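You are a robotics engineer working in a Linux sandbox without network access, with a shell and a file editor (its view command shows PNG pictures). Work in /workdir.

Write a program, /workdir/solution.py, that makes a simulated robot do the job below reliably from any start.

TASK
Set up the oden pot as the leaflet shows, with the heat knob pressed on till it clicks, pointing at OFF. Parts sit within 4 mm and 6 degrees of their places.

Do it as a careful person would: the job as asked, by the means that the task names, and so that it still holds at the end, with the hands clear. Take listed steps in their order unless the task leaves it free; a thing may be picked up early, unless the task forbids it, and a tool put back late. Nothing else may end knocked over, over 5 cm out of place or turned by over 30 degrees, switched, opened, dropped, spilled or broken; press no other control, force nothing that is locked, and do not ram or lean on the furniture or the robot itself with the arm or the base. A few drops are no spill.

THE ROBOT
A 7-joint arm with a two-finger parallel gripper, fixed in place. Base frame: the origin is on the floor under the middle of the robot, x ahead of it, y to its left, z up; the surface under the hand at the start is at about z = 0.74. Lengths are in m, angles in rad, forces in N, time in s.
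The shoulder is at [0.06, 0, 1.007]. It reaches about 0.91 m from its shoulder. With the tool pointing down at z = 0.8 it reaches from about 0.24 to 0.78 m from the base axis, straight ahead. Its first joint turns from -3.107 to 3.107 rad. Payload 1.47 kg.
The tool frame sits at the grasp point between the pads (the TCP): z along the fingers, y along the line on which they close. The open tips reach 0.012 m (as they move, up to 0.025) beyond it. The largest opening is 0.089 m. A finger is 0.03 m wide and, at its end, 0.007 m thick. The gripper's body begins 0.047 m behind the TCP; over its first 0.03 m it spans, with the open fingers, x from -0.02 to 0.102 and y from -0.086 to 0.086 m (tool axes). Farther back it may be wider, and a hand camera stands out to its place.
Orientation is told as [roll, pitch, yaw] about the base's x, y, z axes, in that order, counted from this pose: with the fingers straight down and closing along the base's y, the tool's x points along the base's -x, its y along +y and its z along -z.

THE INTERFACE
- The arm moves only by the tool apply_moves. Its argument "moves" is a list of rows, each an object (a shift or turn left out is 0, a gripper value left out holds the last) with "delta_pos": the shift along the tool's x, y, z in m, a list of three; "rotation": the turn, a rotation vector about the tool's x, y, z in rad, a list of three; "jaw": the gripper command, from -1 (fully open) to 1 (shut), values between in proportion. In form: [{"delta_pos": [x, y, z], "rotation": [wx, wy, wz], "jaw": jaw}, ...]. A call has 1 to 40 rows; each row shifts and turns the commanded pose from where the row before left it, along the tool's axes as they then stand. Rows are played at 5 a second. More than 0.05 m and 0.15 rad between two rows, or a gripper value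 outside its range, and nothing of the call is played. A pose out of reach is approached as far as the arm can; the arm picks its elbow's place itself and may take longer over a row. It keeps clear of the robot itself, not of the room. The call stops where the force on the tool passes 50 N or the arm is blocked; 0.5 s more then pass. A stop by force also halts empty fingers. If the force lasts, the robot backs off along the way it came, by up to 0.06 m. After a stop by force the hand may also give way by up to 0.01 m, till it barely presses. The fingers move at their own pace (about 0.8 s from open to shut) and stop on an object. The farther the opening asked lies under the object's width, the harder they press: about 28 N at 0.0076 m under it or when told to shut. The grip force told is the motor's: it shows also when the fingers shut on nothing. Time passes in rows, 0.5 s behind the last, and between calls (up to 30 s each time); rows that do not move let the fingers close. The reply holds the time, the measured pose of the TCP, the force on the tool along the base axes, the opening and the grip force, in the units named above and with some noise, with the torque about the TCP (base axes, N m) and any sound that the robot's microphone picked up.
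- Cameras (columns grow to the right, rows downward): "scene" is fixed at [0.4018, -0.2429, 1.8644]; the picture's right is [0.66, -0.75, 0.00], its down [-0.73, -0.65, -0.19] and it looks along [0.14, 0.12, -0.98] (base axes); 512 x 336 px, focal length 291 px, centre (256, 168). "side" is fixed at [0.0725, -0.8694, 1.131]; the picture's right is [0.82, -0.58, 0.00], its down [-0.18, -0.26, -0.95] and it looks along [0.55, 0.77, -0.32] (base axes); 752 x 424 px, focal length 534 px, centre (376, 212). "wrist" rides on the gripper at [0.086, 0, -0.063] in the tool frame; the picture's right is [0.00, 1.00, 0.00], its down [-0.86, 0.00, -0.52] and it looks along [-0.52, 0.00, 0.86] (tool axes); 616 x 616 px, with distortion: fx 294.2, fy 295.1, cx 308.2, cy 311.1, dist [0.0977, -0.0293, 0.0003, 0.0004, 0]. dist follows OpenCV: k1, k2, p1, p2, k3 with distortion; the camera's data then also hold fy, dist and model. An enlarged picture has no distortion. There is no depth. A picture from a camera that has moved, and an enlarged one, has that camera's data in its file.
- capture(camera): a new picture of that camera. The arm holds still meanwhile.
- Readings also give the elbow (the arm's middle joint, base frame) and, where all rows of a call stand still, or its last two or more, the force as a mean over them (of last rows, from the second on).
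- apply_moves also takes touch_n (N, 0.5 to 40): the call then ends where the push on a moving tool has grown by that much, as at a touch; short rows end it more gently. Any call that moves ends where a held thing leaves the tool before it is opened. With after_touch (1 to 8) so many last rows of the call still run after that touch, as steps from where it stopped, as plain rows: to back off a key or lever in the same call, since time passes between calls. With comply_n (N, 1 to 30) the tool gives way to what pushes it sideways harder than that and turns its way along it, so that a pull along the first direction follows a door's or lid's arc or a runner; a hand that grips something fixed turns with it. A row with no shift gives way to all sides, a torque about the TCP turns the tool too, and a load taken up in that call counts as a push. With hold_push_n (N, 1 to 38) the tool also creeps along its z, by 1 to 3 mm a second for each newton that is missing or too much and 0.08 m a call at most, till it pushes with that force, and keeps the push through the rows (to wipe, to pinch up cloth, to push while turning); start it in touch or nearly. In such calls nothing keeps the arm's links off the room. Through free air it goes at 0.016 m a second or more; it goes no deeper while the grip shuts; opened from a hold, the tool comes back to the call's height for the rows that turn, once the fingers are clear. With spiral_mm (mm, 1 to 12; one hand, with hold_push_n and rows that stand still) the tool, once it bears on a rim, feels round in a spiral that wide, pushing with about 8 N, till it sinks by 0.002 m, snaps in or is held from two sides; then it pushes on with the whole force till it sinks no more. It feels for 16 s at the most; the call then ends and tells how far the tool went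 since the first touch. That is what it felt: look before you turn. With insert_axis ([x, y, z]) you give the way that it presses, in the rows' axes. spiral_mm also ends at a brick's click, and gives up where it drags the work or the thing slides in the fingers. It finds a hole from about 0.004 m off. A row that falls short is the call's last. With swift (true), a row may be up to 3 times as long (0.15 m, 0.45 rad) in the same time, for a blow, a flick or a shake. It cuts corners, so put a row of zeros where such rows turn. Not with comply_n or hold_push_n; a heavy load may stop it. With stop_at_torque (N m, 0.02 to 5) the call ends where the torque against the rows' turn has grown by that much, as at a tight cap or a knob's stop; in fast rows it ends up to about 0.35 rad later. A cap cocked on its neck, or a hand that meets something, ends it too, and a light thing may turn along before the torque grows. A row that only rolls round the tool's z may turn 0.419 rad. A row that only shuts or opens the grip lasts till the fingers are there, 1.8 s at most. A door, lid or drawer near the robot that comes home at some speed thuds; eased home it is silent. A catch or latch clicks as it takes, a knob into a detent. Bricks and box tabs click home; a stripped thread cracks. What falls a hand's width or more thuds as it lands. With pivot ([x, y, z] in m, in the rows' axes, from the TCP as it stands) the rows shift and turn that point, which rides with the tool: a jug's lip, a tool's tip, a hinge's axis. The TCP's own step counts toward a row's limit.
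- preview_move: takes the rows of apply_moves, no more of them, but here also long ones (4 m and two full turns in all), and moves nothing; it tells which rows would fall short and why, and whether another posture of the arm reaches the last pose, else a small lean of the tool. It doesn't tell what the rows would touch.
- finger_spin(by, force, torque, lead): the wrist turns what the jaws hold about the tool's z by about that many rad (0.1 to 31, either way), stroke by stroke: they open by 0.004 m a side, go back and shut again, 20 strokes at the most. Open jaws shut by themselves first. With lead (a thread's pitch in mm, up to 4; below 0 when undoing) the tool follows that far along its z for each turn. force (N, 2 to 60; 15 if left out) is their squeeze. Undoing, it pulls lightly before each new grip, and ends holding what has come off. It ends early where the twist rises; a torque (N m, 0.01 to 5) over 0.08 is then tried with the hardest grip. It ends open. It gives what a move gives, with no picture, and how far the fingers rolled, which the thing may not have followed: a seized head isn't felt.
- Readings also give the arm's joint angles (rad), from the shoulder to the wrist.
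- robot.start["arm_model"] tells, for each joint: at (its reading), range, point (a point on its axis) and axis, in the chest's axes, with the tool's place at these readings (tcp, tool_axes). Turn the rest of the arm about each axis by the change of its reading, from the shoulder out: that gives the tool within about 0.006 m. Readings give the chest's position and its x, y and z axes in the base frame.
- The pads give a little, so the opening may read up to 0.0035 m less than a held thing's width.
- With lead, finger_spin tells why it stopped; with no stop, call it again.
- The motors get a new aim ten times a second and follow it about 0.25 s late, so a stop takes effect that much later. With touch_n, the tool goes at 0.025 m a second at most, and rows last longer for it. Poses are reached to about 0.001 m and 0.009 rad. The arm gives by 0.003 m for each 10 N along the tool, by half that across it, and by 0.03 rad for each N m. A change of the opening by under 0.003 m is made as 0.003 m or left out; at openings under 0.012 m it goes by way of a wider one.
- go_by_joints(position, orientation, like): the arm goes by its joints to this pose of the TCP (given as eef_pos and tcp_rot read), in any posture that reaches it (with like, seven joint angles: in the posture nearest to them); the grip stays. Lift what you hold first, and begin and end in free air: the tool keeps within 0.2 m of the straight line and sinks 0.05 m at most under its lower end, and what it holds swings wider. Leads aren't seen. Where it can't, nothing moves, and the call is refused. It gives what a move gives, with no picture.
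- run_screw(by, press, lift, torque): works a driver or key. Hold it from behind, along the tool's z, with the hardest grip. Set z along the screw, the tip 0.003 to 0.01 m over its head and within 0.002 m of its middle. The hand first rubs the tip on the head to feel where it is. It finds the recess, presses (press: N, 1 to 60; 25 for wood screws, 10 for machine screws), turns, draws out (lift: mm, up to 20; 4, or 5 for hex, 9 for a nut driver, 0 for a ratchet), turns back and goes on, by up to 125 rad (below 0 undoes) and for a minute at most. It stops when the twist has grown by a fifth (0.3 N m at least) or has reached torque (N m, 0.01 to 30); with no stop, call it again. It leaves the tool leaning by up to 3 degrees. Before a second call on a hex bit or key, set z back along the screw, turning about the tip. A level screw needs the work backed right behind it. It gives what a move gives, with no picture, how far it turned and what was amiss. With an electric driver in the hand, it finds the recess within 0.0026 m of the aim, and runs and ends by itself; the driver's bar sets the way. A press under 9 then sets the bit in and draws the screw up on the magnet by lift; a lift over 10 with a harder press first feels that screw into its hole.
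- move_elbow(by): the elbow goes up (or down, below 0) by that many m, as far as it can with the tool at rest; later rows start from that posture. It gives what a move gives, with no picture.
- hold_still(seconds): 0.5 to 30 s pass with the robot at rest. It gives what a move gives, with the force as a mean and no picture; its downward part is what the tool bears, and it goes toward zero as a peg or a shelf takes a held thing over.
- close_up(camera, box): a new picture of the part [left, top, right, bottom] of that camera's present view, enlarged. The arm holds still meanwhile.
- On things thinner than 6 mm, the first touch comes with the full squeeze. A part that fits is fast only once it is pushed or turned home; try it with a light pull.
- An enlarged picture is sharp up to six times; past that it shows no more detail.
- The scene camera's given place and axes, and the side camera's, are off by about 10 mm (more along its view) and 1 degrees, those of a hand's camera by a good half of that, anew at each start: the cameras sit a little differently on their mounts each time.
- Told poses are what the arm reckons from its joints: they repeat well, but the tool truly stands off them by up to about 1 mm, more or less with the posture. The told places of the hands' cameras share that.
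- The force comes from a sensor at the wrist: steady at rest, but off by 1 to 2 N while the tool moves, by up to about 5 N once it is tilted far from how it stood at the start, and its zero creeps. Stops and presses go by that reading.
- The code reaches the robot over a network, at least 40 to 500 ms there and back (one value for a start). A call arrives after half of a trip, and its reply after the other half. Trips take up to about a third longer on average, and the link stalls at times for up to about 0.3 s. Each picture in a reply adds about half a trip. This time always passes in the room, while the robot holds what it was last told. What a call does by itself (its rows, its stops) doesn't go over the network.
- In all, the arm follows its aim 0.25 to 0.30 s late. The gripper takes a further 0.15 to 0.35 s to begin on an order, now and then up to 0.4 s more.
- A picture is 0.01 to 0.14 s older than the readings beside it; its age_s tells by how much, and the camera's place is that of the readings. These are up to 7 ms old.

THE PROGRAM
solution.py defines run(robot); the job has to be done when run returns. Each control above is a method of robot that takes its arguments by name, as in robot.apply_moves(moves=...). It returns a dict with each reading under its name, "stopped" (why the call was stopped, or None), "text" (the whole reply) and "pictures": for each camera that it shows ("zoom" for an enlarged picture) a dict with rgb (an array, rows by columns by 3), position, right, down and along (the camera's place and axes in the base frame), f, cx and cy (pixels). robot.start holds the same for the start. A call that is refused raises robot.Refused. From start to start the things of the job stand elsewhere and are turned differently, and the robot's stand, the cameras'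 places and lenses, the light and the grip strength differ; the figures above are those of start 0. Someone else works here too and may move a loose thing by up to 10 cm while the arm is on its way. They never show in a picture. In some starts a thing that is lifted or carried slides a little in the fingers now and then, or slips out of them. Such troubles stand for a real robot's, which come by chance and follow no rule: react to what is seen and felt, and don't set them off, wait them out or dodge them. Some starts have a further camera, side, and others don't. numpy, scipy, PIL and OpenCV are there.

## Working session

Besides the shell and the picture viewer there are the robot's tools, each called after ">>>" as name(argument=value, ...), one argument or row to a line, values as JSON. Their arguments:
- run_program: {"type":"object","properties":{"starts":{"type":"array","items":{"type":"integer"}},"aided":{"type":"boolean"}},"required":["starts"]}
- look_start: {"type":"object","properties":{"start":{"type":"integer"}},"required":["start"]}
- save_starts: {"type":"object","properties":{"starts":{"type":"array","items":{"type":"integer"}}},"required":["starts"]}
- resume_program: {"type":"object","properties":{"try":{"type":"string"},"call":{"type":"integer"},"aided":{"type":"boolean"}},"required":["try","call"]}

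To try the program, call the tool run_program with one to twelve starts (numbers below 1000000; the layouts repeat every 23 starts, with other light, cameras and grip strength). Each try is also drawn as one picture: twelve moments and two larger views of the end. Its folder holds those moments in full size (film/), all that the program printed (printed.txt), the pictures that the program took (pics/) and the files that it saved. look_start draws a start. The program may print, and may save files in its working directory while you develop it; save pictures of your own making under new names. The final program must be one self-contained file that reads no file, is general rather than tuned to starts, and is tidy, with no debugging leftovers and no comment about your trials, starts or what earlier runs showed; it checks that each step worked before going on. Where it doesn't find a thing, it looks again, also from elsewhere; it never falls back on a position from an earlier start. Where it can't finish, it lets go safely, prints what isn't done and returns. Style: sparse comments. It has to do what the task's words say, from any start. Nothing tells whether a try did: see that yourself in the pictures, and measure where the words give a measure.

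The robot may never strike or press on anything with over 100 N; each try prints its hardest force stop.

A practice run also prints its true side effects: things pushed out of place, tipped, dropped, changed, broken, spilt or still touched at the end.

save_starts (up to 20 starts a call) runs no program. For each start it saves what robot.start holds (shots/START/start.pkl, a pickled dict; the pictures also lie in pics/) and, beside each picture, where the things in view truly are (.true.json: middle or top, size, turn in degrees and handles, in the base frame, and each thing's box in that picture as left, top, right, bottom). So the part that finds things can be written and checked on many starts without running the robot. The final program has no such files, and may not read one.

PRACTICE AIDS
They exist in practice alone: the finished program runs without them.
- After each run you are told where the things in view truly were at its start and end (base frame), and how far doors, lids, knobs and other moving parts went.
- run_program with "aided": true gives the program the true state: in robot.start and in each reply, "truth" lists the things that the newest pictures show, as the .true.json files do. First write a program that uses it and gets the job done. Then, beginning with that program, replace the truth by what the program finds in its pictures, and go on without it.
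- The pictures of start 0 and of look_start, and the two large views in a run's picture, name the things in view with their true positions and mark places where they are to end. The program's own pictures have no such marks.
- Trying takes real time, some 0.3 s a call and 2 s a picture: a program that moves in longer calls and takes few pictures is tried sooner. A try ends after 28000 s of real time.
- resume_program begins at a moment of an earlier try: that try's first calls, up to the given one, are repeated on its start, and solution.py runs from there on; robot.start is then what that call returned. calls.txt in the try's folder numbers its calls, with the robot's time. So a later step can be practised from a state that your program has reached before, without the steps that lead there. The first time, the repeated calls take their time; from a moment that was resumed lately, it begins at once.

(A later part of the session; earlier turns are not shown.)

```bash
cd /workdir/dev && cat src/c_arm.py src/d_view.py
```

```text
# ---------------------------------------------------------------- the arm

def tip_reach(width):
    """How far the fingertips stand beyond the TCP at an opening."""
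    return np.interp(width / MM, [0, 12, 34, 50, 70, 89], [24.7, 25.3, 24.8, 23.1, 18.9, 12.5]) * MM


def finger_solids(width):
    half, tip = width / MM / 2, tip_reach(width) / MM
    levels = [(7, tip), (12, tip - 33), (42, -47)]
    rims = [oblong(-15, 15, half, half + thick, z) for thick, z in levels]
    return [Solid(a * [1, side, 1], b * [1, side, 1]) for side in (1, -1) for a, b in zip(rims, rims[1:])]


PALM = np.vstack([solid.skin(0.015) for solid in (box(-25, 25, -86, 86, -85, -47), box(0, 104, -30, 30, -95, -45),
                                                  drum(48, 48, -270, -85))])
BALL = unit(np.array([p for p in product(np.linspace(-1, 1, 7), repeat=3) if max(map(abs, p)) == 1 and p[2] <= 0]))


class Arm:
    def __init__(self, robot):
        self.robot = robot
        start, model = robot.start, robot.start['arm_model']
        chest = frame(start['chest position'], np.array(start['chest axes']).T)
        self.zero, self.limits = np.array(model['at']), np.array(model['range'])
        self.pivots, self.axes = apply(chest, model['point']), unit(np.array(model['axis']) @ chest[:3, :3].T)
        self.tool = chest @ frame(model['tcp'], Rotation.from_matrix(np.array(model['tool_axes']).T).as_matrix())
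        self.sounds = []
        self.read(start)
        self.aim = self.pose

    def forward(self, joints):
        R, shift, pivots, axes = np.eye(3), np.zeros(3), [], []
        for pivot, axis, angle in zip(self.pivots, self.axes, joints - self.zero):
            pivots.append(R @ pivot + shift)
            axes.append(R @ axis)
            R = R @ turn(axis * angle)
            shift = pivots[-1] - R @ pivot
        return frame(shift, R) @ self.tool, np.array(pivots), np.array(axes)

    def solve(self, T):
        """Joint angles for a pose with the elbow up, or None where it is too near the arm's limits."""
        _, azimuth, _, _, _, heading = to_polar(T)
        joints = np.array([azimuth, 0.3, 0, 1.4, 0, 1.3, -heading])
        for _ in range(25):
            now, pivots, axes = self.forward(joints)
            error = np.r_[T[:3, 3] - now[:3, 3], cv2.Rodrigues(T[:3, :3] @ now[:3, :3].T)[0].ravel()]
            if np.abs(error).max() < 1e-4:
                inside = np.all(joints > self.limits[:, 0] + 0.1) and np.all(joints < self.limits[:, 1] - 0.1)
                return joints if inside and joints[3] > 0.66 and joints[5] > 0.12 and abs(joints[6]) < 2.7 else None
            jacobian = np.vstack([np.cross(axes, now[:3, 3] - pivots).T, axes.T])
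            jacobian[:, 2] = 0
            step = jacobian.T @ np.linalg.solve(jacobian @ jacobian.T + 1e-5 * np.eye(6), error)
            joints += step * min(1, 0.4 / np.abs(step).max())
            joints[3] = max(joints[3], 0.5)
        return None

    def within_reach(self, T):
        """The pose, leaned outward as far as it takes to reach it."""
        state = to_polar(T)
        for lean in np.arange(0, 1.0, 0.04):
            leaned = from_polar(state - [0, 0, 0, 0, lean, 0])
            if self.solve(leaned) is not None:
                return leaned
        raise Trouble('a pose is out of reach')

    def link_points(self, joints):
        pivots = self.forward(joints)[1]
        wrist, elbow = pivots[5], pivots[3]
        return np.vstack([wrist + 0.075 * BALL] + [wrist + s * (elbow - wrist) + 0.06 * BALL for s in (0.25, 0.5)])

    def read(self, reply):
        R = Rotation.from_euler('xyz', reply['tcp_rot']).as_matrix() @ np.diag([-1.0, 1, -1])
        self.reply, self.pose, self.width = reply, frame(reply['eef_pos'], R), reply['width']
        self.sounds += [reply['heard']] if reply.get('heard') else []
        return reply

    def jump(self, T):
        """Goes to a pose by the joints, which also sets the posture right."""
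        joints = self.solve(T)
        angles = Rotation.from_matrix(T[:3, :3] @ np.diag([-1.0, 1, -1])).as_euler('xyz')
        try:
            reply = self.robot.go_by_joints(position=T[:3, 3].tolist(), orientation=angles.tolist(),
                                            like=None if joints is None else joints.tolist())
        except self.robot.Refused:
            return False
        self.read(reply)
        self.aim = self.pose if reply['stopped'] else T
        return not reply['stopped']

    def play(self, poses, **options):
        """Runs through the poses, a row each; tells why it was stopped, if it was."""
        for first in range(0, len(poses), 40):
            batch = [self.aim] + list(poses[first:first + 40])
            steps = [inverse(a) @ b for a, b in zip(batch, batch[1:])]
            rows = [{'delta_pos': step[:3, 3].tolist(), 'rotation': rotvec(step).tolist()} for step in steps]
            stopped = self.read(self.robot.apply_moves(moves=rows, **options))['stopped']
            self.aim = batch[-1]
            if stopped:
                kept = np.linalg.norm(rotvec(inverse(self.aim) @ self.pose)) < 0.012
                self.aim = frame(self.pose[:3, 3], (self.aim if kept else self.pose)[:3, :3])
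                return stopped
        return None

    def line(self, T, pace=0.02, **options):
        shift, twist = T[:3, 3] - self.aim[:3, 3], rotvec(inverse(self.aim) @ T)
        count = int(max(np.linalg.norm(shift) / pace, np.linalg.norm(twist) / 0.07)) + 1
        shares = np.arange(1, count + 1) / count
        return self.play([frame(self.aim[:3, 3] + s * shift, self.aim[:3, :3] @ turn(s * twist)) for s in shares], **options)

    def settle(self, T):
        """Goes to a nearby pose and takes out any drift between the aim and the measured pose."""
        for _ in range(3):
            stopped = self.line(T)
            error = inverse(T) @ self.pose
            if stopped or (np.linalg.norm(error[:3, 3]) < 0.001 and np.linalg.norm(rotvec(error)) < 0.01):
                return stopped
            self.aim = self.pose
        return None

    def set_opening(self, width):
        self.read(self.robot.apply_moves(moves=[{'jaw': float(np.clip(1 - width / 0.0445, -1, 1))}, {}]))
        return self.width

    def feel(self):
        return np.array(self.read(self.robot.hold_still(seconds=0.5))['mean force'])


def spread(states, pace):
    """Rows through polar waypoints, easing off at each one."""
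    poses = []
    for a, b in zip(states, states[1:]):
        change = b - a
        length = max(np.linalg.norm(change[:3] * [1, max(a[0], b[0]), 1]) / pace,
                     (abs(change[1] + change[5]) + np.linalg.norm(change[3:5]) + 0.5 * abs(change[1])) / (2.8 * pace))
        if length > 0.01:
            weights = np.ones(int(length) + 2)
            weights[[0, -1]] = 0.5
            poses += [from_polar(a + share * change) for share in np.cumsum(weights) / weights.sum()]
    return poses


# ---------------------------------------------------------------- pictures

CAMERA = frame((0.0862, 0, -0.0637), np.array([[0, 1, 0], [-0.8556, 0, -0.5177], [-0.5177, 0, 0.8556]]).T)
BINS = 8


def nudge(step):
    return frame(step[:3], turn(step[3:]))


class View:
    """A picture of the hand camera. The mount correction is shared by all views and changes in place."""

    def __init__(self, picture, mount, tool, width):
        self.mount, self.tool, self.width = mount, tool, width
        axes = np.array([picture['right'], picture['down'], picture['along']]).T
        self.told = frame(picture['position'], Rotation.from_matrix(axes).as_matrix())
        self.lens = np.array([[picture['f'], 0, picture['cx'] - 0.5],
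                              [0, picture.get('fy', picture['f']), picture['cy'] - 0.5], [0, 0, 1]])
        self.rgb = np.ascontiguousarray(picture['rgb'])
        if picture.get('dist') is not None:
            bent, self.lens = self.lens, self.lens @ np.diag([1.06, 1.06, 1])
            maps = cv2.initUndistortRectifyMap(bent, np.array(picture['dist'], float), None, self.lens,
                                               self.rgb.shape[1::-1], cv2.CV_32FC1)
            self.rgb = cv2.remap(self.rgb, *maps, cv2.INTER_CUBIC, borderMode=cv2.BORDER_REPLICATE)
        self.size = np.array(self.rgb.shape[1::-1])
        self.image = cv2.GaussianBlur(np.sqrt(self.rgb.astype(np.float32) + 8), (0, 0), 0.8)
        self.cached = None

    def clues(self, table):
        self.cached = self.cached or Clues(self, table)
        return self.cached

    def camera(self):
        return self.told @ nudge(self.mount)

    def matrix(self):
        return self.lens @ inverse(self.camera())[:3]

    def project(self, points):
        matrix = self.matrix()
        pixels = points @ matrix[:, :3].T + matrix[:, 3]
        return pixels[..., :2] / np.maximum(pixels[..., 2:], 0.01)

    def shown(self, kind, pose, others):
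        """The edge points of a thing that nothing hides in this picture."""
        eye = self.camera()[:3, 3]
        edges = kind.edges[facing(kind.edges, apply(inverse(pose), eye))]
        pixels = self.project(apply(pose, edges[:, :3]))
        edges = edges[((pixels > 6) & (pixels < self.size - 6)).all(1)]
        covers = [(pose, kind.solids, -0.001), (self.tool, finger_solids(self.width), 0.001)]
        for place, solids, margin in covers + [(other.pose, other.kind.solids, 0.0005) for other in others]:
            there, points = apply(inverse(place), eye), apply(inverse(place) @ pose, edges[:, :3])
            edges = edges[~np.any([solid.hides(there, points, margin) for solid in solids], axis=0)]
        return edges

    def trace(self, edges, pose, span):
        """Seeks each edge across its course. Gives the planes of sight through the finds, and their contrast."""
        points = apply(pose, edges[:, :3])
        pixels = self.project(points)
        course = unit(self.project(points + 1e-4 * edges[:, 3:6] @ pose[:3, :3].T) - pixels)
        across = course[:, ::-1] * [1, -1]
        reach = np.clip(span * self.lens[0, 0] / apply(inverse(self.camera()), points)[:, 2], 1.5, 24)[:, None]
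        steps = np.arange(-np.ceil(reach.max()) - 2, np.ceil(reach.max()) + 2.1, 0.5)
        grid = (pixels[:, None, None] + steps[:, None, None] * across[:, None, None]
                + np.arange(-2, 3)[:, None] * course[:, None, None]).astype(np.float32).reshape(len(points), -1, 2)
        profile = cv2.remap(self.image, grid[..., 0], grid[..., 1], cv2.INTER_LINEAR, borderMode=cv2.BORDER_REPLICATE)
        profile = profile.reshape(len(points), -1, 5, 3).mean(2)
        slope = np.linalg.norm(profile[:, 2:] - profile[:, :-2], axis=2)
        left, middle, right, steps = slope[:, :-2], slope[:, 1:-1], slope[:, 2:], steps[2:-2]
        merit = ((middle >= left) & (middle > right)) * middle / (middle + 1) * np.exp(-(steps / reach) ** 2) * (abs(steps) <= reach)
        best = np.arange(len(points)), merit.argmax(1)
        offset = steps[best[1]] + 0.25 * (left - right)[best] / np.minimum((left - 2 * middle + right)[best], -1e-6)
        lines = np.c_[across, -(across * pixels).sum(1) - offset]
        return unit(lines @ self.lens), middle[best] * (merit[best] > 0)


Sight = namedtuple('Sight', 'view points planes contrast')


def sights_of(kind, pose, views, others, span):
    shown = [(view, view.shown(kind, pose, others)) for view in views]
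    return [Sight(view, edges[:, :3], *view.trace(edges, pose, span)) for view, edges in shown if len(edges) > 5]


def misses(sight, pose):
    """How far the model's points lie from the edges found, and how far they may."""
    local = apply(inverse(sight.view.camera()) @ pose, sight.points)
    return (local * sight.planes).sum(1), 0.0002 + 0.5 * local[:, 2] / sight.view.lens[0, 0], local


def adjust(pose, sights, prior, freedom, span, mount_freedom=None):
    """Moves a pose onto the edges found. freedom is a frame and the six spreads of the prior in it."""
    axes, spreads = freedom
    for _ in range(5):
        away = inverse(axes) @ pose @ inverse(prior) @ axes
        weights = 1 / np.r_[spreads, np.full(6, 1e-9) if mount_freedom is None else mount_freedom] ** 2
        normal = np.diag(weights)
        pull = -weights * np.r_[away[:3, 3], rotvec(away), sights[0].view.mount * (mount_freedom is not None)]
        for sight in sights:
            miss, noise, local = misses(sight, pose)
            to_axes = inverse(axes) @ sight.view.camera()
            planes = sight.planes @ to_axes[:3, :3].T
            slopes = np.c_[planes, np.cross(apply(to_axes, local), planes), -sight.planes, np.cross(sight.planes, local)]
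            trust = np.clip(sight.contrast / 0.5 - 0.3, 0, 1) / (1 + (miss / (0.6 * noise + 0.2 * span)) ** 2) ** 2
            trust *= min(1, 40 / len(miss)) / noise ** 2
            normal += slopes.T @ (trust[:, None] * slopes)
            pull -= slopes.T @ (trust * miss)
        step = np.linalg.solve(normal, pull)
        pose = axes @ nudge(step[:6]) @ inverse(axes) @ pose
        if mount_freedom is not None:
            sights[0].view.mount += step[6:]
    return straight(pose)


def fit(kind, pose, views, others, freedom, prior=None, spans=(0.003, 0.002, 0.0012, 0.0008), mount_freedom=None):
    """The pose that best matches the edges, and the share of the visible edges that it explains."""
    prior = pose if prior is None else prior
    for span in spans:
        sights = sights_of(kind, pose, views, others, span)
        if not sights:
            return pose, 0.0
        pose = adjust(pose, sights, prior, freedom, span, mount_freedom)
    hits = [(abs(miss) < 1.5 * noise) & (sight.contrast > 0.3) for sight in sights for miss, noise, _ in [misses(sight, pose)]]
    return pose, np.concatenate(hits).sum() / (sum(map(len, hits)) + 10)
```

```bash
cd /workdir/dev && cat src/e_plan.py src/f_find.py
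```

```text
# ---------------------------------------------------------------- planning

class Relief:
    """The height of everything on the table, swollen by a margin."""
    CELL, ORIGIN, SHAPE = 0.002, np.array([-0.3, -1.0]), (1000, 750)

    def __init__(self, things, margin, floor=TABLE):
        self.heights = np.full(self.SHAPE, floor, np.float32)
        for pose, solid in [(thing.pose, solid) for thing in things for solid in thing.kind.solids]:
            corners, mask = apply(pose, solid.corners), np.zeros(self.SHAPE, np.uint8)
            cv2.fillConvexPoly(mask, cv2.convexHull(np.round((corners[:, :2] - self.ORIGIN) / self.CELL).astype(np.int32)), 1)
            left, top, width, height = cv2.boundingRect(mask)
            window = np.s_[top:top + height, left:left + width]
            y, x = np.mgrid[window] * self.CELL + self.ORIGIN[::-1, None, None]
            roof = np.full(x.shape, corners[:, 2].max())
            for a, b, c, d in solid.planes @ inverse(pose):
                if c > 0.3:
                    roof = np.minimum(roof, -(a * x + b * y + d) / c)
            self.heights[window] = np.maximum(self.heights[window], roof * mask[window])
        size = 2 * int(round(margin / self.CELL)) + 1
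        self.heights = cv2.dilate(self.heights, cv2.getStructuringElement(cv2.MORPH_ELLIPSE, (size, size)))

    def under(self, points):
        cells = np.clip(np.round((points[..., :2] - self.ORIGIN) / self.CELL).astype(int), 0, np.array(self.SHAPE[::-1]) - 1)
        return self.heights[cells[..., 1], cells[..., 0]]

    def gap(self, points):
        """The least height of the points over what lies under them."""
        return (points[..., 2] - self.under(points)).min(-1)


Grasp = namedtuple('Grasp', 'cost grip tool hold')  # hold: the thing's pose in the tool's frame


def grasp_in(grip, heading, tilt, roll):
    """The tool's pose in the frame of a grip; a tilt raises the camera's side."""
    flat, sign = about_z(heading), np.copysign(0.015, tilt)
    R = flat @ turn([roll, 0, 0]) @ turn([0, -tilt, 0]) @ DOWN
    corner = np.array([grip.x, grip.y, grip.floor]) * MM + flat @ [-sign * np.cos(tilt) ** 2, 0.012 * roll, 0]
    return frame(corner + R @ [sign, 0, -tip_reach(grip.width * MM)], R)


def grasps(thing, rough):
    """Ways to take a thing, the most natural first."""
    kind, pose, found = thing.kind, thing.pose, []
    fallen, rolls = tilt_of(pose) > 0.2, [0.0]
    if kind in (LONG, SHORT) and tilt_of(pose) < 0.1:
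        pose, rolls = upright(*pose[:3, 3], yaw_of(pose)), [0.0, 0.035, -0.035, 0.07, -0.07]
    for grip in kind.grips:
        base = pose @ kind.rolled(grip.side)
        pinch = grip.side % PI > 0
        if (grip.rough and not rough) or base[2, 2] < (0.93 if pinch else -0.5):
            continue
        tilts = np.arange(5) / 10 if not rough else [0.0] if pinch else np.arange(-16, 17) / 10 if fallen else np.arange(11) / 10
        if grip.across is not None:
            headings = grip.across + np.array([PI, -PI]) / 2
        elif tilt_of(base) > 0.2:
            headings = np.arctan2(base[2, 1], base[2, 0]) + np.array([0, PI])
        else:
            headings = to_polar(base @ frame(R=DOWN))[1] - yaw_of(base) + np.arange(24) * PI / 12
        skews = np.linspace(-grip.slack, grip.slack, 7) if grip.slack else [0.0]
        pivot = frame(np.array([grip.x, grip.y, 0]) * MM)
        for heading, tilt, roll, skew in product(headings, tilts, rolls, skews):
            tool = base @ pivot @ frame(R=about_z(skew)) @ inverse(pivot) @ grasp_in(grip, heading, tilt, roll)
            hold = inverse(kind.rolled(grip.side) @ grasp_in(grip, heading, tilt, 0.0))
            x, y, z = apply(hold, kind.skin).T
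            if tool[2, 2] > 0.05 or np.any((z < -0.043) & (x > -0.05) & (x < 0.11) & (abs(y) < 0.09)):
                continue
            swing = abs(to_polar(tool)[5])
            cost = abs(tilt) + np.arccos(-tool[2, 2].clip(-1, 1)) + 5 * abs(roll) + abs(skew) + abs(grip.x) / 60
            if swing < 2.7 and not any(np.allclose(hold, failed) for failed in thing.failed_holds):
                found.append(Grasp(cost + 0.03 * swing ** 3 + grip.rough, grip, tool, hold))
    return sorted(found, key=lambda grasp: grasp.cost)


def way_out(tool):
    """The direction in which open fingers leave what is between them."""
    slope = tool[2, 1]
    return UP if abs(slope) < 0.09 else unit(UP - slope * tool[:3, 1]) if abs(slope) < 0.5 else -tool[:3, 2]


class Planner:
    """Checks hand poses against the things round one thing."""

    def __init__(self, arm, others):
        self.arm, self.fingers = arm, {}
        self.tight, self.roomy = Relief(others, 0.002), Relief(others, 0.01)

    def strain(self, tool, grip):
        """What it costs to have the hand at a pose, opening and closing; None where it cannot be there."""
        if grip not in self.fingers:
            self.fingers[grip] = np.vstack([solid.skin(0.005) for width in (grip.width, grip.opening)
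                                            for solid in finger_solids(width * MM)])
        way = way_out(tool)
        path = [tool] if way is UP else [shifted(tool, *(way * back)) for back in (0, 0.017, 0.034, 0.05)]
        for T in path:
            if T[2, 2] > 0.05 or self.roomy.gap(apply(T, PALM)) < 0.005 or self.tight.gap(apply(T, self.fingers[grip])) < 0.001:
                return None
        joints = self.arm.solve(tool)
        if joints is None or self.arm.solve(shifted(path[-1], z=0.015)) is None:
            return None
        if self.roomy.gap(self.arm.link_points(joints)) < 0.005:
            return None
        return 0.03 * abs(joints[6]) ** 3 + 0.3 * (self.roomy.gap(apply(tool, self.fingers[grip])) < 0.001)

    def transfer(self, thing, places, rough=False, limit=np.inf):
        """The best grasp and the place among those given that it can bring the thing to."""
        best = (limit, None, None)
        for grasp in grasps(thing, rough):
            if grasp.cost >= best[0]:
                break
            pick = self.strain(grasp.tool, grasp.grip)
            if pick is None:
                continue
            for place in places(grasp):
                put = self.strain(place @ inverse(grasp.hold), grasp.grip)
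                if put is not None and grasp.cost + pick + put < best[0]:
                    best = (grasp.cost + pick + put, grasp, place)
        return best[1:]


def variants(kind, pose):
    """The poses that count as the same for a thing of this kind."""
    return [pose @ frame(R=about_z(a)) for a in np.arange(0, 2 * PI - 0.01, kind.period or PI / 6)]


# ---------------------------------------------------------------- searching

def shades(view):
    """Warmth, greenness and brightness of each pixel."""
    red, green, blue = np.log(view.image ** 2 + 4).transpose(2, 0, 1)
    return np.dstack([red - blue, green - (red + blue) / 2, (red + green + blue) / 3])


def table_shade(views):
    """The table is the bluest thing in sight."""
    pixels = np.vstack([shades(view)[:400:4, ::4].reshape(-1, 3) for view in views])
    return np.median(pixels[pixels[:, 0] < np.percentile(pixels[:, 0], 15) + 0.07], axis=0)


class Clues:
    """The colours and edges in a picture that the known things do not explain."""
    COARSE = 4

    def __init__(self, view, table):
        self.view = view
        shade = shades(view)
        bare = abs(shade[..., 0] - table[0]) < 0.07
        shade -= np.float32([*table[:2], np.median(shade[..., 2][bare]) if bare.mean() > 0.02 else table[2]])
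        outside = ((np.maximum(np.float32(low) - shade, shade - np.float32(high)) / np.float32([0.1, 0.03, 0.25])).max(2)
                   for low, high in COLOURS.values())
        self.all_colours = np.dstack([(100 - 200 * distance.clip(0, 1)).astype(np.int8) for distance in outside])
        dx, dy = [cv2.Sobel(view.image, cv2.CV_32F, *order) * 12.5 for order in ((1, 0), (0, 1))]
        self.all_edges = cv2.Canny(dx.astype(np.int16), dy.astype(np.int16), 16, 32, L2gradient=True) > 0
        self.course = (np.arctan2(2 * (dx * dy).sum(2), (dx * dx - dy * dy).sum(2)) / 2 + PI / 2) * BINS / PI

    def besides(self, others):
        """Sets aside what these things and the hand hide or explain."""
        view, step = self.view, self.COARSE
        columns, rows = np.meshgrid(*[np.arange(step / 2, size + step / 2, step) for size in view.size])
        rays = (np.c_[columns.ravel(), rows.ravel(), np.ones(rows.size)] @ np.linalg.inv(view.lens).T).astype(np.float32)
        self.colours, edges = self.all_colours.copy(), self.all_edges.astype(np.uint8)
        self.depth = np.where(rows > 0.92 * view.size[1], 0, np.inf)
        for thing in [None] + list(others):
            pose, solids = (thing.pose, thing.kind.solids) if thing else (view.tool, finger_solids(view.width))
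            camera = (inverse(pose) @ view.camera()).astype(np.float32)
            depth = np.min([solid.distances(camera[:3, 3], rays @ camera[:3, :3].T) for solid in solids], axis=0)
            depth = cv2.erode(depth.reshape(rows.shape), np.ones((1, 1) if thing else (5, 5)))
            self.depth = np.minimum(self.depth, depth)
            if thing and np.isfinite(depth).any():
                covered = np.isfinite(depth).repeat(step, 0).repeat(step, 1)[:view.size[1], :view.size[0]]
                for tint in set(thing.kind.tints):
                    self.colours[covered, tint] = np.minimum(self.colours[covered, tint], 0)
                shown = view.shown(thing.kind, pose, [other for other in others if other is not thing])
                ends = view.project(apply(pose, shown[:, None, :3] + np.array([[-0.003], [0.003]]) * shown[:, None, 3:6]))
                cv2.polylines(edges, list(ends.round().astype(np.int32)), False, 0, 3)
        near = [(edges > 0) & (abs(wrap(self.course - k - 0.5, BINS)) < 1.0) for k in range(BINS)]
        self.gaps = np.dstack([cv2.convertScaleAbs(cv2.distanceTransform((~mask).astype(np.uint8), cv2.DIST_L2, 3), alpha=3)
                               for mask in near])
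        return self

    def locate(self, rows, poses):
        """Pixel, depth and visibility of model points, for many poses at once."""
        matrices = (self.view.matrix() @ poses).astype(np.float32)
        x, y, depth = (matrices[:, :, :3] @ rows[:, :3].T.astype(np.float32) + matrices[:, :, 3:]).transpose(1, 0, 2)
        depth = np.maximum(depth, 0.01)
        x, y, (width, height) = x / depth, y / depth, self.view.size
        column, row = (x + 0.5).clip(0, width - 1).astype(int), (y + 0.5).clip(0, height - 1).astype(int)
        eyes = np.einsum('nji,nj->ni', poses[:, :3, :3], self.view.camera()[:3, 3] - poses[:, :3, 3])
        seen = (x > 2) & (x < width - 3) & (y > 2) & (y < height - 3) & facing(rows, eyes)
        return matrices, x, y, column, row, depth, seen & (depth < self.depth[row // self.COARSE, column // self.COARSE] + 0.004)

    def bare(self, spots):
        """Which of these points show the table."""
        *_, column, row, _, seen = self.locate(np.c_[spots, np.tile(dots([(0, 0)], 0)[0, 3:], (len(spots), 1))], np.eye(4)[None])
        return (seen & (self.colours[row, column, 0] > 50))[0]

    def colour_score(self, kind, poses):
        if not len(kind.paint):
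            return np.zeros(len(poses))
        *_, column, row, _, seen = self.locate(kind.paint, poses)
        votes = self.colours[row, column, kind.tints] * seen / 100
        means = np.array([votes[:, group].sum(1) / (0.7 * seen[:, group].sum(1) + 0.3 * group.sum())
                          for tint in set(kind.tints) for group in [kind.tints == tint]])
        return (means.mean(0) + means.min(0)) / 2

    def edge_score(self, kind, poses, slack, count):
        sketch = kind.sketch[:count]
        matrices, x, y, column, row, depth, seen = self.locate(sketch, poses)
        dx, dy, dz = (matrices[:, :, :3] @ sketch[:, 3:6].T.astype(np.float32)).transpose(1, 0, 2)
        course = np.floor(np.arctan2(dy - y * dz, dx - x * dz) * (BINS / PI)).astype(int) % BINS
        hits = np.exp(-(self.gaps[row, column, course] / (3.6 + 3 * slack * self.view.lens[0, 0] / depth)) ** 2)
        return ((hits - 0.35) * seen).sum(1) / (0.65 * (0.7 * seen.sum(1) + 0.15 * len(sketch)))


def score(kind, poses, clues, slack, count=200):
    """How well poses agree with the pictures, by colour and by so many edge points."""
    return np.concatenate([sum(0.5 * clue.colour_score(kind, part) + clue.edge_score(kind, part, slack, count) for clue in clues)
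                           for part in np.array_split(poses, len(poses) * count // 200000 + 1)])


def uprights(kind, spots, yaws=None):
    """Poses on the spots, turned every way."""
    if yaws is None:
        yaws = np.arange(0, kind.period or 0.01, min(0.3, 0.016 / kind.radius))
    poses = np.tile([upright(0, 0, 0, yaw) for yaw in yaws], (len(spots), 1, 1))
    poses[:, :3, 3] = np.repeat(spots, len(yaws), axis=0)
    return poses


def tumbled(kind, spots, yaw, relief):
    """Poses in which a thing may have come to rest over the spots."""
    def sometimes(share, spread):
        return RANDOM.normal(0, spread, count) * (RANDOM.random(count) < share)

    count, poses = len(spots), np.tile(np.eye(4, dtype=np.float32), (len(spots), 1, 1))
    roll = RANDOM.integers(0, kind.sides + 1, count) * PI / 2 + sometimes(0.5, 0.5 if kind.sides else 0.25)
    yaws = yaw + RANDOM.integers(0, 2, count) * PI + sometimes(0.8, 0.1) + sometimes(0.6, PI)
    spin = RANDOM.uniform(0, 2 * PI, count) if kind.round else RANDOM.integers(0, 1 + (kind is BASKET), count) * PI / 2
    turns = Rotation.from_euler('xyz', np.c_[roll, sometimes(0.3, 0.25), yaws]) * Rotation.from_rotvec(np.outer(spin, UP))
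    poses[:, :3, :3] = turns.as_matrix()
    poses[:, :2, 3] = spots - poses[:, :2, 2] * kind.height / 2
    feelers = np.c_[kind.skin, np.ones(len(kind.skin))][RANDOM.permutation(len(kind.skin))[:100]].astype(np.float32)
    for part in np.array_split(poses, count // 3000 + 1):
        part[:, 2, 3] = -relief.gap(feelers @ part[:, :3].transpose(0, 2, 1))
    return poses


def leaders(kind, poses, scores, count):
    """The best poses that differ from each other."""
    order = np.argsort(-scores)[:40 * count]
    marks = np.einsum('nij,mj->nmi', poses[order, :3], [[kind.radius / 2, 0, 0, 1], [0, 0, kind.height, 1]]).reshape(-1, 6)
    free, kept = np.ones(len(order), bool), []
    while free.any() and len(kept) < count:
        kept.append(free.argmax())
        free &= np.linalg.norm(marks - marks[kept[-1]], axis=1) > 0.012
    return poses[order[kept]]


def search(kind, poses, clues, pivot, loose, step, count):
    """Sifts rough poses and shakes the best ones into place. loose marks how they may move about the pivot."""
    if len(poses) > 20000:
        poses = poses[np.argsort(-score(kind, poses, clues, 1.5 * step, 40))[:20000]]
    poses = leaders(kind, poses, score(kind, poses, clues, step), count)
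    sizes = np.abs(apply(inverse(pivot), kind.skin)).max(0)
    sway = loose * np.r_[1, 1, 1, 1 / np.maximum(sizes[[[1, 2], [0, 2], [0, 1]]].max(1), 0.025)]
    for slack in np.geomspace(step, 0.001, 8 if loose.sum() < 6 else 16):
        shakes = RANDOM.normal(size=(len(poses), 60, 6)) * RANDOM.uniform(0.2, 1, (len(poses), 60, 1)) * slack * sway
        shakes[:, 0] = 0
        tries = (poses @ pivot)[:, None] @ nudges(shakes) @ inverse(pivot)
        scores = score(kind, tries.reshape(-1, 4, 4), clues, slack).reshape(-1, 60)
        poses = tries[np.arange(len(poses)), scores.argmax(1)]
    return [straight(pose) for pose in leaders(kind, poses, scores.max(1), 4)]


def nudges(steps):
    moves = np.tile(np.eye(4), steps.shape[:-1] + (1, 1))
    moves[..., :3, :3] = Rotation.from_rotvec(steps[..., 3:].reshape(-1, 3)).as_matrix().reshape(moves[..., :3, :3].shape)
    moves[..., :3, 3] = steps[..., :3]
    return moves


def rested(kind, pose, relief):
    """The pose laid level on what is under it; None if it leans, or if nothing is known to bear it."""
    up = pose[2, :3]
    ways = np.array([UP, -UP, unit(up * [1, 1, 0])] if kind.round else [*np.eye(3), *-np.eye(3)])
    way = ways[np.argmax(ways @ up)]
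    if way @ up < np.cos(0.13):
        return None
    twist = unit(np.cross(way, up)) * np.arccos(min(way @ up, 1))
    pose = pose @ kind.middle @ frame(R=turn(twist)) @ inverse(kind.middle)
    points = apply(pose, np.vstack([solid.skin(0.004) for solid in kind.solids]))
    foot = points[:, 2].min()
    heights = relief.under(points[points[:, 2] < foot + 0.001])
    heights = heights[abs(heights - foot) < 0.006]
    return shifted(pose, z=float(heights.max()) - foot) if len(heights) else None


class Match(namedtuple('Match', 'score quality pose')):
    """score sums up the views' colours and edges; quality is the share of the edges that fit exactly."""

    def merit(self):
        return min(self.score, 4 * self.quality) + 2 * self.quality


NOTHING = Match(0, 0, None)
LEVEL = np.array([0.02, 0.02, 1e-5, 1e-5, 1e-5, 0.3])
SLOTTED = np.array([0.02, 0.004, 0.0005, 0.07, 0.002, 0.02])
FREE = np.array([0.02, 0.02, 0.02, 0.3, 0.3, 0.3])


def match(kind, poses, views, others, table, spreads=LEVEL, step=0.008, count=24):
    """The best pose for a thing in the views, beginning from rough ones."""
    def fitted(pose, axes=None, freedom=spreads):
        pose, quality = fit(kind, pose, views, others, (pose @ pivot if axes is None else axes, freedom))
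        return Match(score(kind, pose[None], clues, 0.0007)[0], quality, pose)

    clues, loose = [view.clues(table).besides(others) for view in views], spreads > np.repeat([0.001, 0.015], 3)
    pivot = kind.middle if loose.all() else np.eye(4)
    best = max(map(fitted, search(kind, poses, clues, pivot, loose, step, count)), key=Match.merit)
    if best.quality < 0.8:
        near = [best.pose @ frame(sign * 0.003 * way) for way in np.eye(3)[loose[:3]] for sign in (1, -1)]
        best = max([best, *map(fitted, near)], key=Match.merit)
    if loose.all():
        if kind.sides == 2:
            best = max(best, fitted(best.pose @ kind.rolled(PI)), key=Match.merit)
        level = rested(kind, best.pose, Relief(others, 0))
        if level is not None:
            level = fitted(level, frame((level @ pivot)[:3, 3]), LEVEL)
            best = level if level.quality > best.quality - 0.06 else best
    return best


def scatter(kind, pose, reach, step=0.006):
    """Poses on a level grid round a pose, turned every way."""
    offsets = np.arange(-reach, reach + 1e-6, step)
    spots = pose[:3, 3] + [[x, y, 0] for x in offsets for y in offsets]
    return uprights(kind, spots, None if kind.period else [0.0]) @ frame(R=about_z(yaw_of(pose)))


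def fit_mount(pose, wide, enlarged, table):
    """Corrects the camera's mount until all views agree about the heater. Gives the heater's match."""
    sights, spreads = [], np.r_[[0.007] * 3, [0.012] * 3]
    for view in wide:
        found = match(HEATER, scatter(HEATER, pose, 0.024, 0.012), [view], [], table, FREE * [1, 1, 1, 0.04, 0.04, 1], count=6)
        if found.quality > 0.5:
            sights += sights_of(HEATER, found.pose, [view], [], 0.001)
    if len(sights) < 3:
        return Match(0, 0, pose)
    for span in (0.1, 0.03, 0.01, 0.003):
        pose = adjust(pose, sights, pose, (pose, LEVEL), span, spreads)
    pose, quality = fit(HEATER, pose, enlarged, [], (pose, LEVEL), spans=(0.003, 0.002, 0.001, 0.001), mount_freedom=spreads)
    return Match(len(sights), quality, pose)
```

```bash
cd /workdir/dev && sed -n 1,340p src/g_job.py
```

```text
# ---------------------------------------------------------------- the scene

SEARCH_ORDER = (HEATER, LEAFLET, PAN, PIERCED, PLAIN, STAND, LONG, SHORT, BASKET, WARMER, MUSTARD, KNOB)
THREE_SIDES = ((-1.5, 0.5, 0.0), (0.0, 0.2, 0.7), (1.5, 0.5, 0.0))  # heading, slant and lean


class Scene:
    """Knows where the things are, and moves the hand among them to look."""

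    def __init__(self, robot):
        self.robot, self.arm, self.mount = robot, Arm(robot), np.zeros(6)
        self.heater, self.leaflet, self.stand = Thing(HEATER), Thing(LEAFLET), Thing(STAND)
        self.parts = [Thing(kind) for kind in (KNOB, PAN, LONG, SHORT, SHORT, BASKET, PIERCED, PLAIN, WARMER, MUSTARD)]
        self.knob, self.pan, self.pierced = self.parts[0], self.parts[1], self.parts[6]
        self.things = [self.heater, self.leaflet, self.stand] + self.parts
        self.held, self.grasp, self.fences = None, None, []
        self.shade, self.outline, self.spots = None, None, None

    def around(self, *left_out):
        return [thing for thing in self.things if thing.pose is not None and thing not in left_out]

    def relief(self, margin):
        """The heights to keep clear of; while a thing is missing, it may stand anywhere."""
        missing = [thing.kind.height for thing in self.parts if thing.pose is None]
        return Relief(self.around(self.held) + self.fences, margin, TABLE + max(missing, default=0))

    # ---- moving

    def hand_points(self):
        points = [PALM] + [solid.skin(0.012) for solid in finger_solids(self.arm.width)]
        return np.vstack(points + ([apply(self.grasp.hold, self.held.kind.skin)] if self.held else []))

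    def expect(self, stopped):
        """Makes sure that a move ran through, and that the hand still holds what it held."""
        if self.held:
            self.held.pose = self.arm.pose @ self.grasp.hold
            if self.arm.width < 0.4 * self.grasp.grip.width * MM or 'left the tool' in (self.arm.reply['stopped'] or ''):
                back = (self.grasp.tool - self.arm.pose)[:2, 3]
                self.held.pose = shifted(self.held.pose, *(unit(back) * min(np.linalg.norm(back), 0.05)))
                self.held.lose()
                self.held = None
                raise Trouble('it slipped out of the fingers')
        if stopped:
            raise Trouble(stopped)

    def travel(self, goal):
        """Rises, crosses over everything near the robot, and comes down on the goal."""
        arm, relief, points = self.arm, self.relief(0.025), self.hand_points()
        start, end = to_polar(arm.aim), to_polar(goal)
        height = min(start[2], end[2])
        for _ in range(6):
            first, last = [state if state[2] >= height else to_polar(arm.within_reach(from_polar(np.r_[state[:2], height, state[3:]])))
                           for state in (start, end)]
            middle = [first, last]
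            if abs(first[1] - last[1]) > 0.25 or abs(first[5] - last[5]) > 0.6:
                middle[1:1] = [np.r_[0.6, state[1:3], state[3:5] / 2, state[5]] for state in (first, last) if state[0] > 0.63]
            gaps = [relief.gap(apply(T, points)) for T in [from_polar(first)] + spread(middle, 0.03)]
            for joints in [arm.solve(from_polar(state)) for state in middle]:
                gaps += [] if joints is None else [relief.gap(arm.link_points(joints))]
            if min(gaps) > 0.018:
                break
            height += min(0.021 - min(gaps), 0.1)
        self.expect(arm.play(spread([start] + middle + [end], 0.032 if self.held else 0.046)))
        self.expect(arm.settle(goal))

    def viewpoint(self, point, distance, heading, slant=0.3, lean=0.0, side=0.0):
        """A free tool pose that has a point in view: slant is the line of sight's angle to the fingers."""
        relief, points = self.relief(0.025), self.hand_points()
        azimuth = to_polar(frame(point, DOWN))[1]
        options = product((0, 0.05, 0.1, 0.16, 0.24), (0, 0.1, -0.1, 0.2, -0.2, 0.3, 0.45, 0.6, 0.75, 0.9), (1, 0.5, 0), (0, 0.25))
        options = sorted(options, key=lambda o: 8 * o[0] + abs(o[1] - lean) + abs(heading) * (1 - o[2]) + 2 * o[3])
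        for more, outward, share, ahead in options:
            sight = unit(np.array([-np.tan(slant - ahead), np.tan(side), 1]))
            R = from_polar([0, azimuth, 0, 0, -outward, share * np.clip(heading, -2.3, 2.3)])[:3, :3]
            T = frame(point - R @ (CAMERA[:3, 3] + (distance + more) * sight), R)
            if 0.23 < to_polar(T)[0] < 0.7 + 0.08 * outward and relief.gap(apply(T, points)) > 0.025:
                joints = self.arm.solve(T)
                if joints is not None and joints[3] > 0.85 and joints[5] > 0.25:
                    return T
        raise Trouble('there is no place to look from')

    # ---- looking

    def capture(self):
        return View(self.robot.capture(camera='wrist')['pictures']['wrist'], self.mount, self.arm.pose, self.arm.width)

    def enlarge(self, view, thing):
        pixels = view.project(apply(thing.pose, thing.kind.skin))
        low, high = pixels.min(0).clip(0, view.size), pixels.max(0).clip(0, view.size)
        half = np.clip((high - low).max() / 2 + 15, 60, view.size.min() / 2)
        middle = ((low + high) / 2).clip(half, view.size - half)
        reply = self.robot.close_up(camera='wrist', box=[int(v) for v in np.r_[middle - half, middle + half]])
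        return View(reply['pictures']['zoom'], self.mount, view.tool, view.width)

    def look_at(self, thing, heading, slant=0.3, lean=0.0):
        """A wide and an enlarged view of a thing."""
        kind = thing.kind
        point = apply(thing.pose, [0, 0, kind.height * 0.8])
        self.travel(self.viewpoint(point, max(0.17, 2.1 * kind.radius), heading, slant, lean))
        view = self.capture()
        return [view, self.enlarge(view, thing)]

    def sweep(self, number):
        """Pictures of the whole table, from other places for each number."""
        views = []
        radius, height, lean, azimuths = ((0.5, 0.44, 0.45, (0.6, -0.1, -0.8)), (0.6, 0.38, 0.6, (-0.9, -0.45, 0.1, 0.5)),
                                          (0.4, 0.36, 0.3, (0.8, 0.25, -0.4, -1.0)))[number % 3]
        for azimuth in azimuths:
            T = from_polar([radius, azimuth, TABLE + height, 0, -lean, 0])
            if self.shade is not None or views or not self.arm.jump(T):
                self.travel(T)
            views.append(self.capture())
        return views

    def map_table(self, views):
        """Finds the table's colour and outline."""
        self.shade = table_shade(views)
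        x, y = np.meshgrid(np.arange(0.1, 1.2, 0.012), np.arange(-0.95, 0.95, 0.012))
        spots = np.c_[x.ravel(), y.ravel(), np.full(x.size, TABLE)]
        bare = np.any([view.clues(self.shade).besides([]).bare(spots) for view in views], axis=0)
        bare = cv2.morphologyEx(bare.reshape(x.shape).astype(np.uint8), cv2.MORPH_OPEN, np.ones((5, 5))).ravel() > 0
        if bare.sum() < 500:
            raise Trouble('the table is not in sight')
        self.outline = cv2.convexHull(spots[bare, :2].astype(np.float32))
        self.spots = np.array([spot for spot in spots if self.inset(spot) > 0 and np.hypot(*spot[:2]) < 1.05])
        corners = cv2.boxPoints(cv2.minAreaRect(self.outline))
        for a, b in zip(corners, np.roll(corners, -1, 0)):
            out = (a + b) / 2 - corners.mean(0)
            if abs(out[1]) > abs(out[0]):
                self.fences.append(Thing(FENCE, upright(*(a + b) / 2, TABLE, np.arctan2(out[1], out[0]))))

    def inset(self, spot):
        return cv2.pointPolygonTest(self.outline, (float(spot[0]), float(spot[1])), True)

    def find(self, kind, views, others, step=0.008):
        """Seeks a thing that stands on the table, or a divider in the stand."""
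        if kind in (LONG, SHORT):
            if self.stand.pose is None:
                return NOTHING
            steps = [[x, y * MM, 0.01, roll, 0, 0] for x in np.arange(-0.04, 0.041, 0.004) for _, y in SLOTS for roll in (-0.07, 0, 0.07)]
            return match(kind, self.stand.pose @ nudges(np.array(steps)), views, others, self.shade, SLOTTED, step=0.003)
        yaws = np.arange(-0.9, 0.9, 0.06) if kind is LEAFLET else None
        return match(kind, uprights(kind, self.spots, yaws), views, others, self.shade, step=step)

    def find_fallen(self, thing, views):
        """Seeks a thing in any pose, mostly near where it was last."""
        kind, others = thing.kind, self.around()
        near = (thing.last @ kind.middle)[:2, 3] + RANDOM.normal(size=(160000, 2)) * RANDOM.choice([0.03, 0.07, 0.14], (160000, 1))
        far = RANDOM.choice(self.spots, 60000)[:, :2] + RANDOM.uniform(-0.006, 0.006, (60000, 2))
        poses = tumbled(kind, np.vstack([near, far]), yaw_of(thing.last), Relief(others, 0.002))
        return match(kind, poses, views, others, self.shade, FREE, count=60)

    def recognise(self, views):
        """Seeks all that is missing, the large things first."""
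        for thing in sorted(self.things, key=lambda thing: SEARCH_ORDER.index(thing.kind)):
            if thing.pose is None:
                loaded = thing is self.stand and all(part.pose is None for part in self.parts[2:5])
                found = self.find(RACK if loaded else thing.kind, views, self.around())
                note('find', thing, found)
                if thing in self.parts and thing.last is not None:
                    fallen = self.find_fallen(thing, views)
                    note('find fallen', thing, fallen)
                    found = fallen if fallen.merit() > found.merit() + 0.3 else found
                if found.score > 0.45 and found.quality > 0.3:
                    thing.pose = found.pose

    def survey(self):
        views = self.sweep(0)
        self.map_table(views)
        for number in range(1, 5):
            found = self.find(HEATER, views[-4:], [], step=0.015)
            if found.score > 0.5:
                self.heater.pose = found.pose
                self.leaflet.pose = self.find(LEAFLET, views[-4:], [], step=0.015).pose
                if self.calibrate():
                    break
            views = self.sweep(number)
        else:
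            raise Trouble('the heater was not found')
        self.leaflet.lose()
        for number in (1, 2, None):
            self.recognise(views)
            if number is None or len(self.around()) == len(self.things):
                break
            views = self.sweep(number)

    def calibrate(self):
        """Looks at the heater from all round, to learn how the camera sits on the hand."""
        wide, enlarged, middle = [], [], apply(self.heater.pose, [0, 0, 0.06])
        for heading, distance, slant, side in ((-2.0, 0.3, 0.3, 0), (-1.0, 0.4, 0.1, 0.45), (0, 0.25, 0.55, 0),
                                               (0, 0.42, 0.3, -0.5), (1.0, 0.4, 0.0, 0), (2.0, 0.3, 0.3, 0)):
            self.travel(self.viewpoint(middle, distance, heading, slant, side=side))
            wide.append(self.capture())
            enlarged.append(self.enlarge(wide[-1], self.heater))
        found = fit_mount(self.heater.pose, wide, enlarged, self.shade)
        note('mount %s' % (self.mount / MM), self.heater, found)
        if found.quality < 0.7:
            self.mount[:] = 0
            return False
        self.heater.pose = found.pose
        return True

    def square_heading(self, thing):
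        """The heading nearest to outward from which a thing's long side lies across the picture."""
        return wrap(yaw_of(thing.pose) + PI / 2 - to_polar(upright(*thing.pose[:3, 3]) @ frame(R=DOWN))[1], PI)

    def refit(self, thing, views, spread=0.002):
        """Takes up a small shift of a standing thing; tells the share of its edges that were seen."""
        spreads = np.r_[spread, spread, LEVEL[2:5], 5 * spread]
        pose, quality = fit(thing.kind, thing.pose, views, self.around(thing), (thing.pose, spreads))
        note('refit', thing, Match(0, quality, pose))
        if quality > 0.4:
            thing.pose = pose
        return quality

    def move_pot(self, pose):
        """Takes a new pose for the heater, and the parts in it along."""
        change = pose @ inverse(self.heater.pose)
        for thing in [self.heater] + [part for part in self.parts if part.placed]:
            thing.pose = straight(change @ thing.pose)

    def follow_pot(self, views):
        """Measures the heater and the pan anew; tells whether they were about where they had been."""
        heater = Thing(HEATER, self.heater.pose)
        others = self.around(self.heater)
        pose, quality = fit(HEATER, heater.pose, views, others, (heater.pose, LEVEL * [0.15, 0.15, 1, 1, 1, 0.05]))
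        note('pot', heater, Match(0, quality, pose))
        if quality > 0.4:
            self.move_pot(pose)
        return max(quality, self.refit(self.pan, views) if self.pan.placed else 0) > 0.4

    def find_pot(self):
        """Looks for the heater where it is not as expected."""
        for side in THREE_SIDES:
            views, others = self.look_at(self.heater, *side), [thing for thing in self.around(self.heater) if not thing.placed]
            if self.follow_pot(views):
                return
            found = match(HEATER, scatter(HEATER, self.heater.pose, 0.108, 0.012), views[:1], others, self.shade, step=0.012)
            note('find pot', self.heater, found)
            if found.quality > 0.45:
                return self.move_pot(found.pose)
        raise Trouble('the heater was not found again')

    def measure(self, thing):
        """Finds the exact pose of a thing that is about where it was expected. Gives the views, if it is there."""
        kind, pose, others = thing.kind, thing.pose, self.around(thing)
        standing = tilt_of(pose) < 0.01 and abs(pose[2, 3] - TABLE) < 0.001
        slotted = kind in (LONG, SHORT) and tilt_of(pose) < 0.16 and abs(pose[2, 3] - TABLE - 0.01) < 0.002
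        if standing or slotted:
            views = self.look_at(thing, self.square_heading(thing) if kind in (LONG, SHORT, PAN) else 0)
            poses = scatter(kind, pose, 0.012) if standing else pose @ nudges(np.outer(np.arange(-12, 13), np.eye(6)[0]) * MM)
            found = match(kind, poses, views, others, self.shade, LEVEL if standing else SLOTTED, step=0.004, count=12)
            note('measure', thing, found)
            if found.quality > 0.45 and found.quality + found.score / 2 > 1.0:
                thing.pose = found.pose
                return views
        views = [view for side in THREE_SIDES for view in self.look_at(thing, *side)]
        shakes = nudges(RANDOM.normal(size=(600, 6)) * [0.005, 0.005, 0.005, 0.1, 0.05, 2 if kind is KNOB else 0.05])
        found = match(kind, pose @ kind.middle @ shakes @ inverse(kind.middle), views[1::2], others, self.shade, FREE, 0.004, 12)
        note('measure free', thing, found)
        if found.quality > 0.4 and found.quality + found.score / 3 > 0.8:
            thing.pose = found.pose
            return views
        return None

    def seek(self, thing, number):
        """Looks for a missing thing: round where it was last, later all over the table."""
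        self.arm.set_opening(0.089)
        if thing.last is None or number % 2:
            views = self.sweep(number)
        else:
            views, point = [], np.r_[(thing.last @ thing.kind.middle)[:2, 3], TABLE + 0.04]
            for heading, slant, lean in THREE_SIDES:
                self.travel(self.viewpoint(point, 0.32 + 0.04 * number, heading + 0.25 * number, 0.8 * slant, lean))
                views.append(self.capture())
        self.recognise(views)
        if self.recheck(views):
            self.recognise(views)

    def recheck(self, views):
        """Forgets the poses of the loose things that the pictures show to be gone, and gives those things."""
        gone = []
        for thing in self.around(self.heater, self.leaflet):
            kind, pose, others = thing.kind, thing.pose, self.around(thing)
            if not thing.placed and sum(len(view.shown(kind, pose, others)) for view in views) > 0.3 * len(kind.edges):
                if fit(kind, pose, views, others, (pose, FREE / 8), spans=(0.004, 0.002, 0.001))[1] < 0.25:
                    note('gone', thing, None)
                    gone.append(thing)
        for thing in gone:
            thing.lose()
        return gone

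    def locate(self, thing):
        """Measures a thing, and makes sure of those near it. Gives the views."""
        for number in range(6):
            views = thing.pose is not None and self.measure(thing)
            if views:
                for other in self.recheck(views[::2]):
                    if other.pose is None:
                        self.seek(other, 0)
                if thing.pose is not None:
                    return views
            thing.lose()
            if number < 5:
                self.seek(thing, number)
        raise Stuck('it was not found')


# ---------------------------------------------------------------- the job

PAD = frame((0, 0, 0.012))


class Job(Scene):
    """Takes the parts and sets them in their places."""

    # ---- places

    def place_of(self, thing):
        heater, kind = self.heater.pose, thing.kind
        if kind in (KNOB, PAN, MUSTARD):
            spot = {KNOB: (119, -45, 71), PAN: (-31, 0, 24), MUSTARD: (119, 42, 70)}[kind]
            return heater @ frame(np.array(spot) * MM)
        if kind is WARMER:
            return upright(*apply(self.pierced.pose, np.array([-16.3, 39.3, 0]) * MM)[:2], TABLE + 27.5 * MM)
        pan = self.nearest_place(self.pan, heater)
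        pan = upright(*self.pan.pose[:2, 3], pan[2, 3], yaw_of(heater) + wrap(yaw_of(self.pan.pose) - yaw_of(heater), PI))
        if kind is SHORT:
            return pan @ upright((36.2 if thing is self.parts[3] else -36.2) * MM, 0, 3.5 * MM, PI / 2)
        spot = {LONG: (0, 0, 3.5), BASKET: (72.3, -39.4, 3.5), PIERCED: (-56.3, 0, 65), PLAIN: (56.3, 0, 65)}[kind]
        return pan @ frame(np.array(spot) * MM)

    def nearest_place(self, thing, pose):
        """The thing's place, turned as near to a pose as it may be."""
        place, period = self.place_of(thing), thing.kind.period
        twist = yaw_of(pose) - yaw_of(place)
        return place @ frame(R=about_z(twist - (wrap(twist, period) if period else 0)))
```

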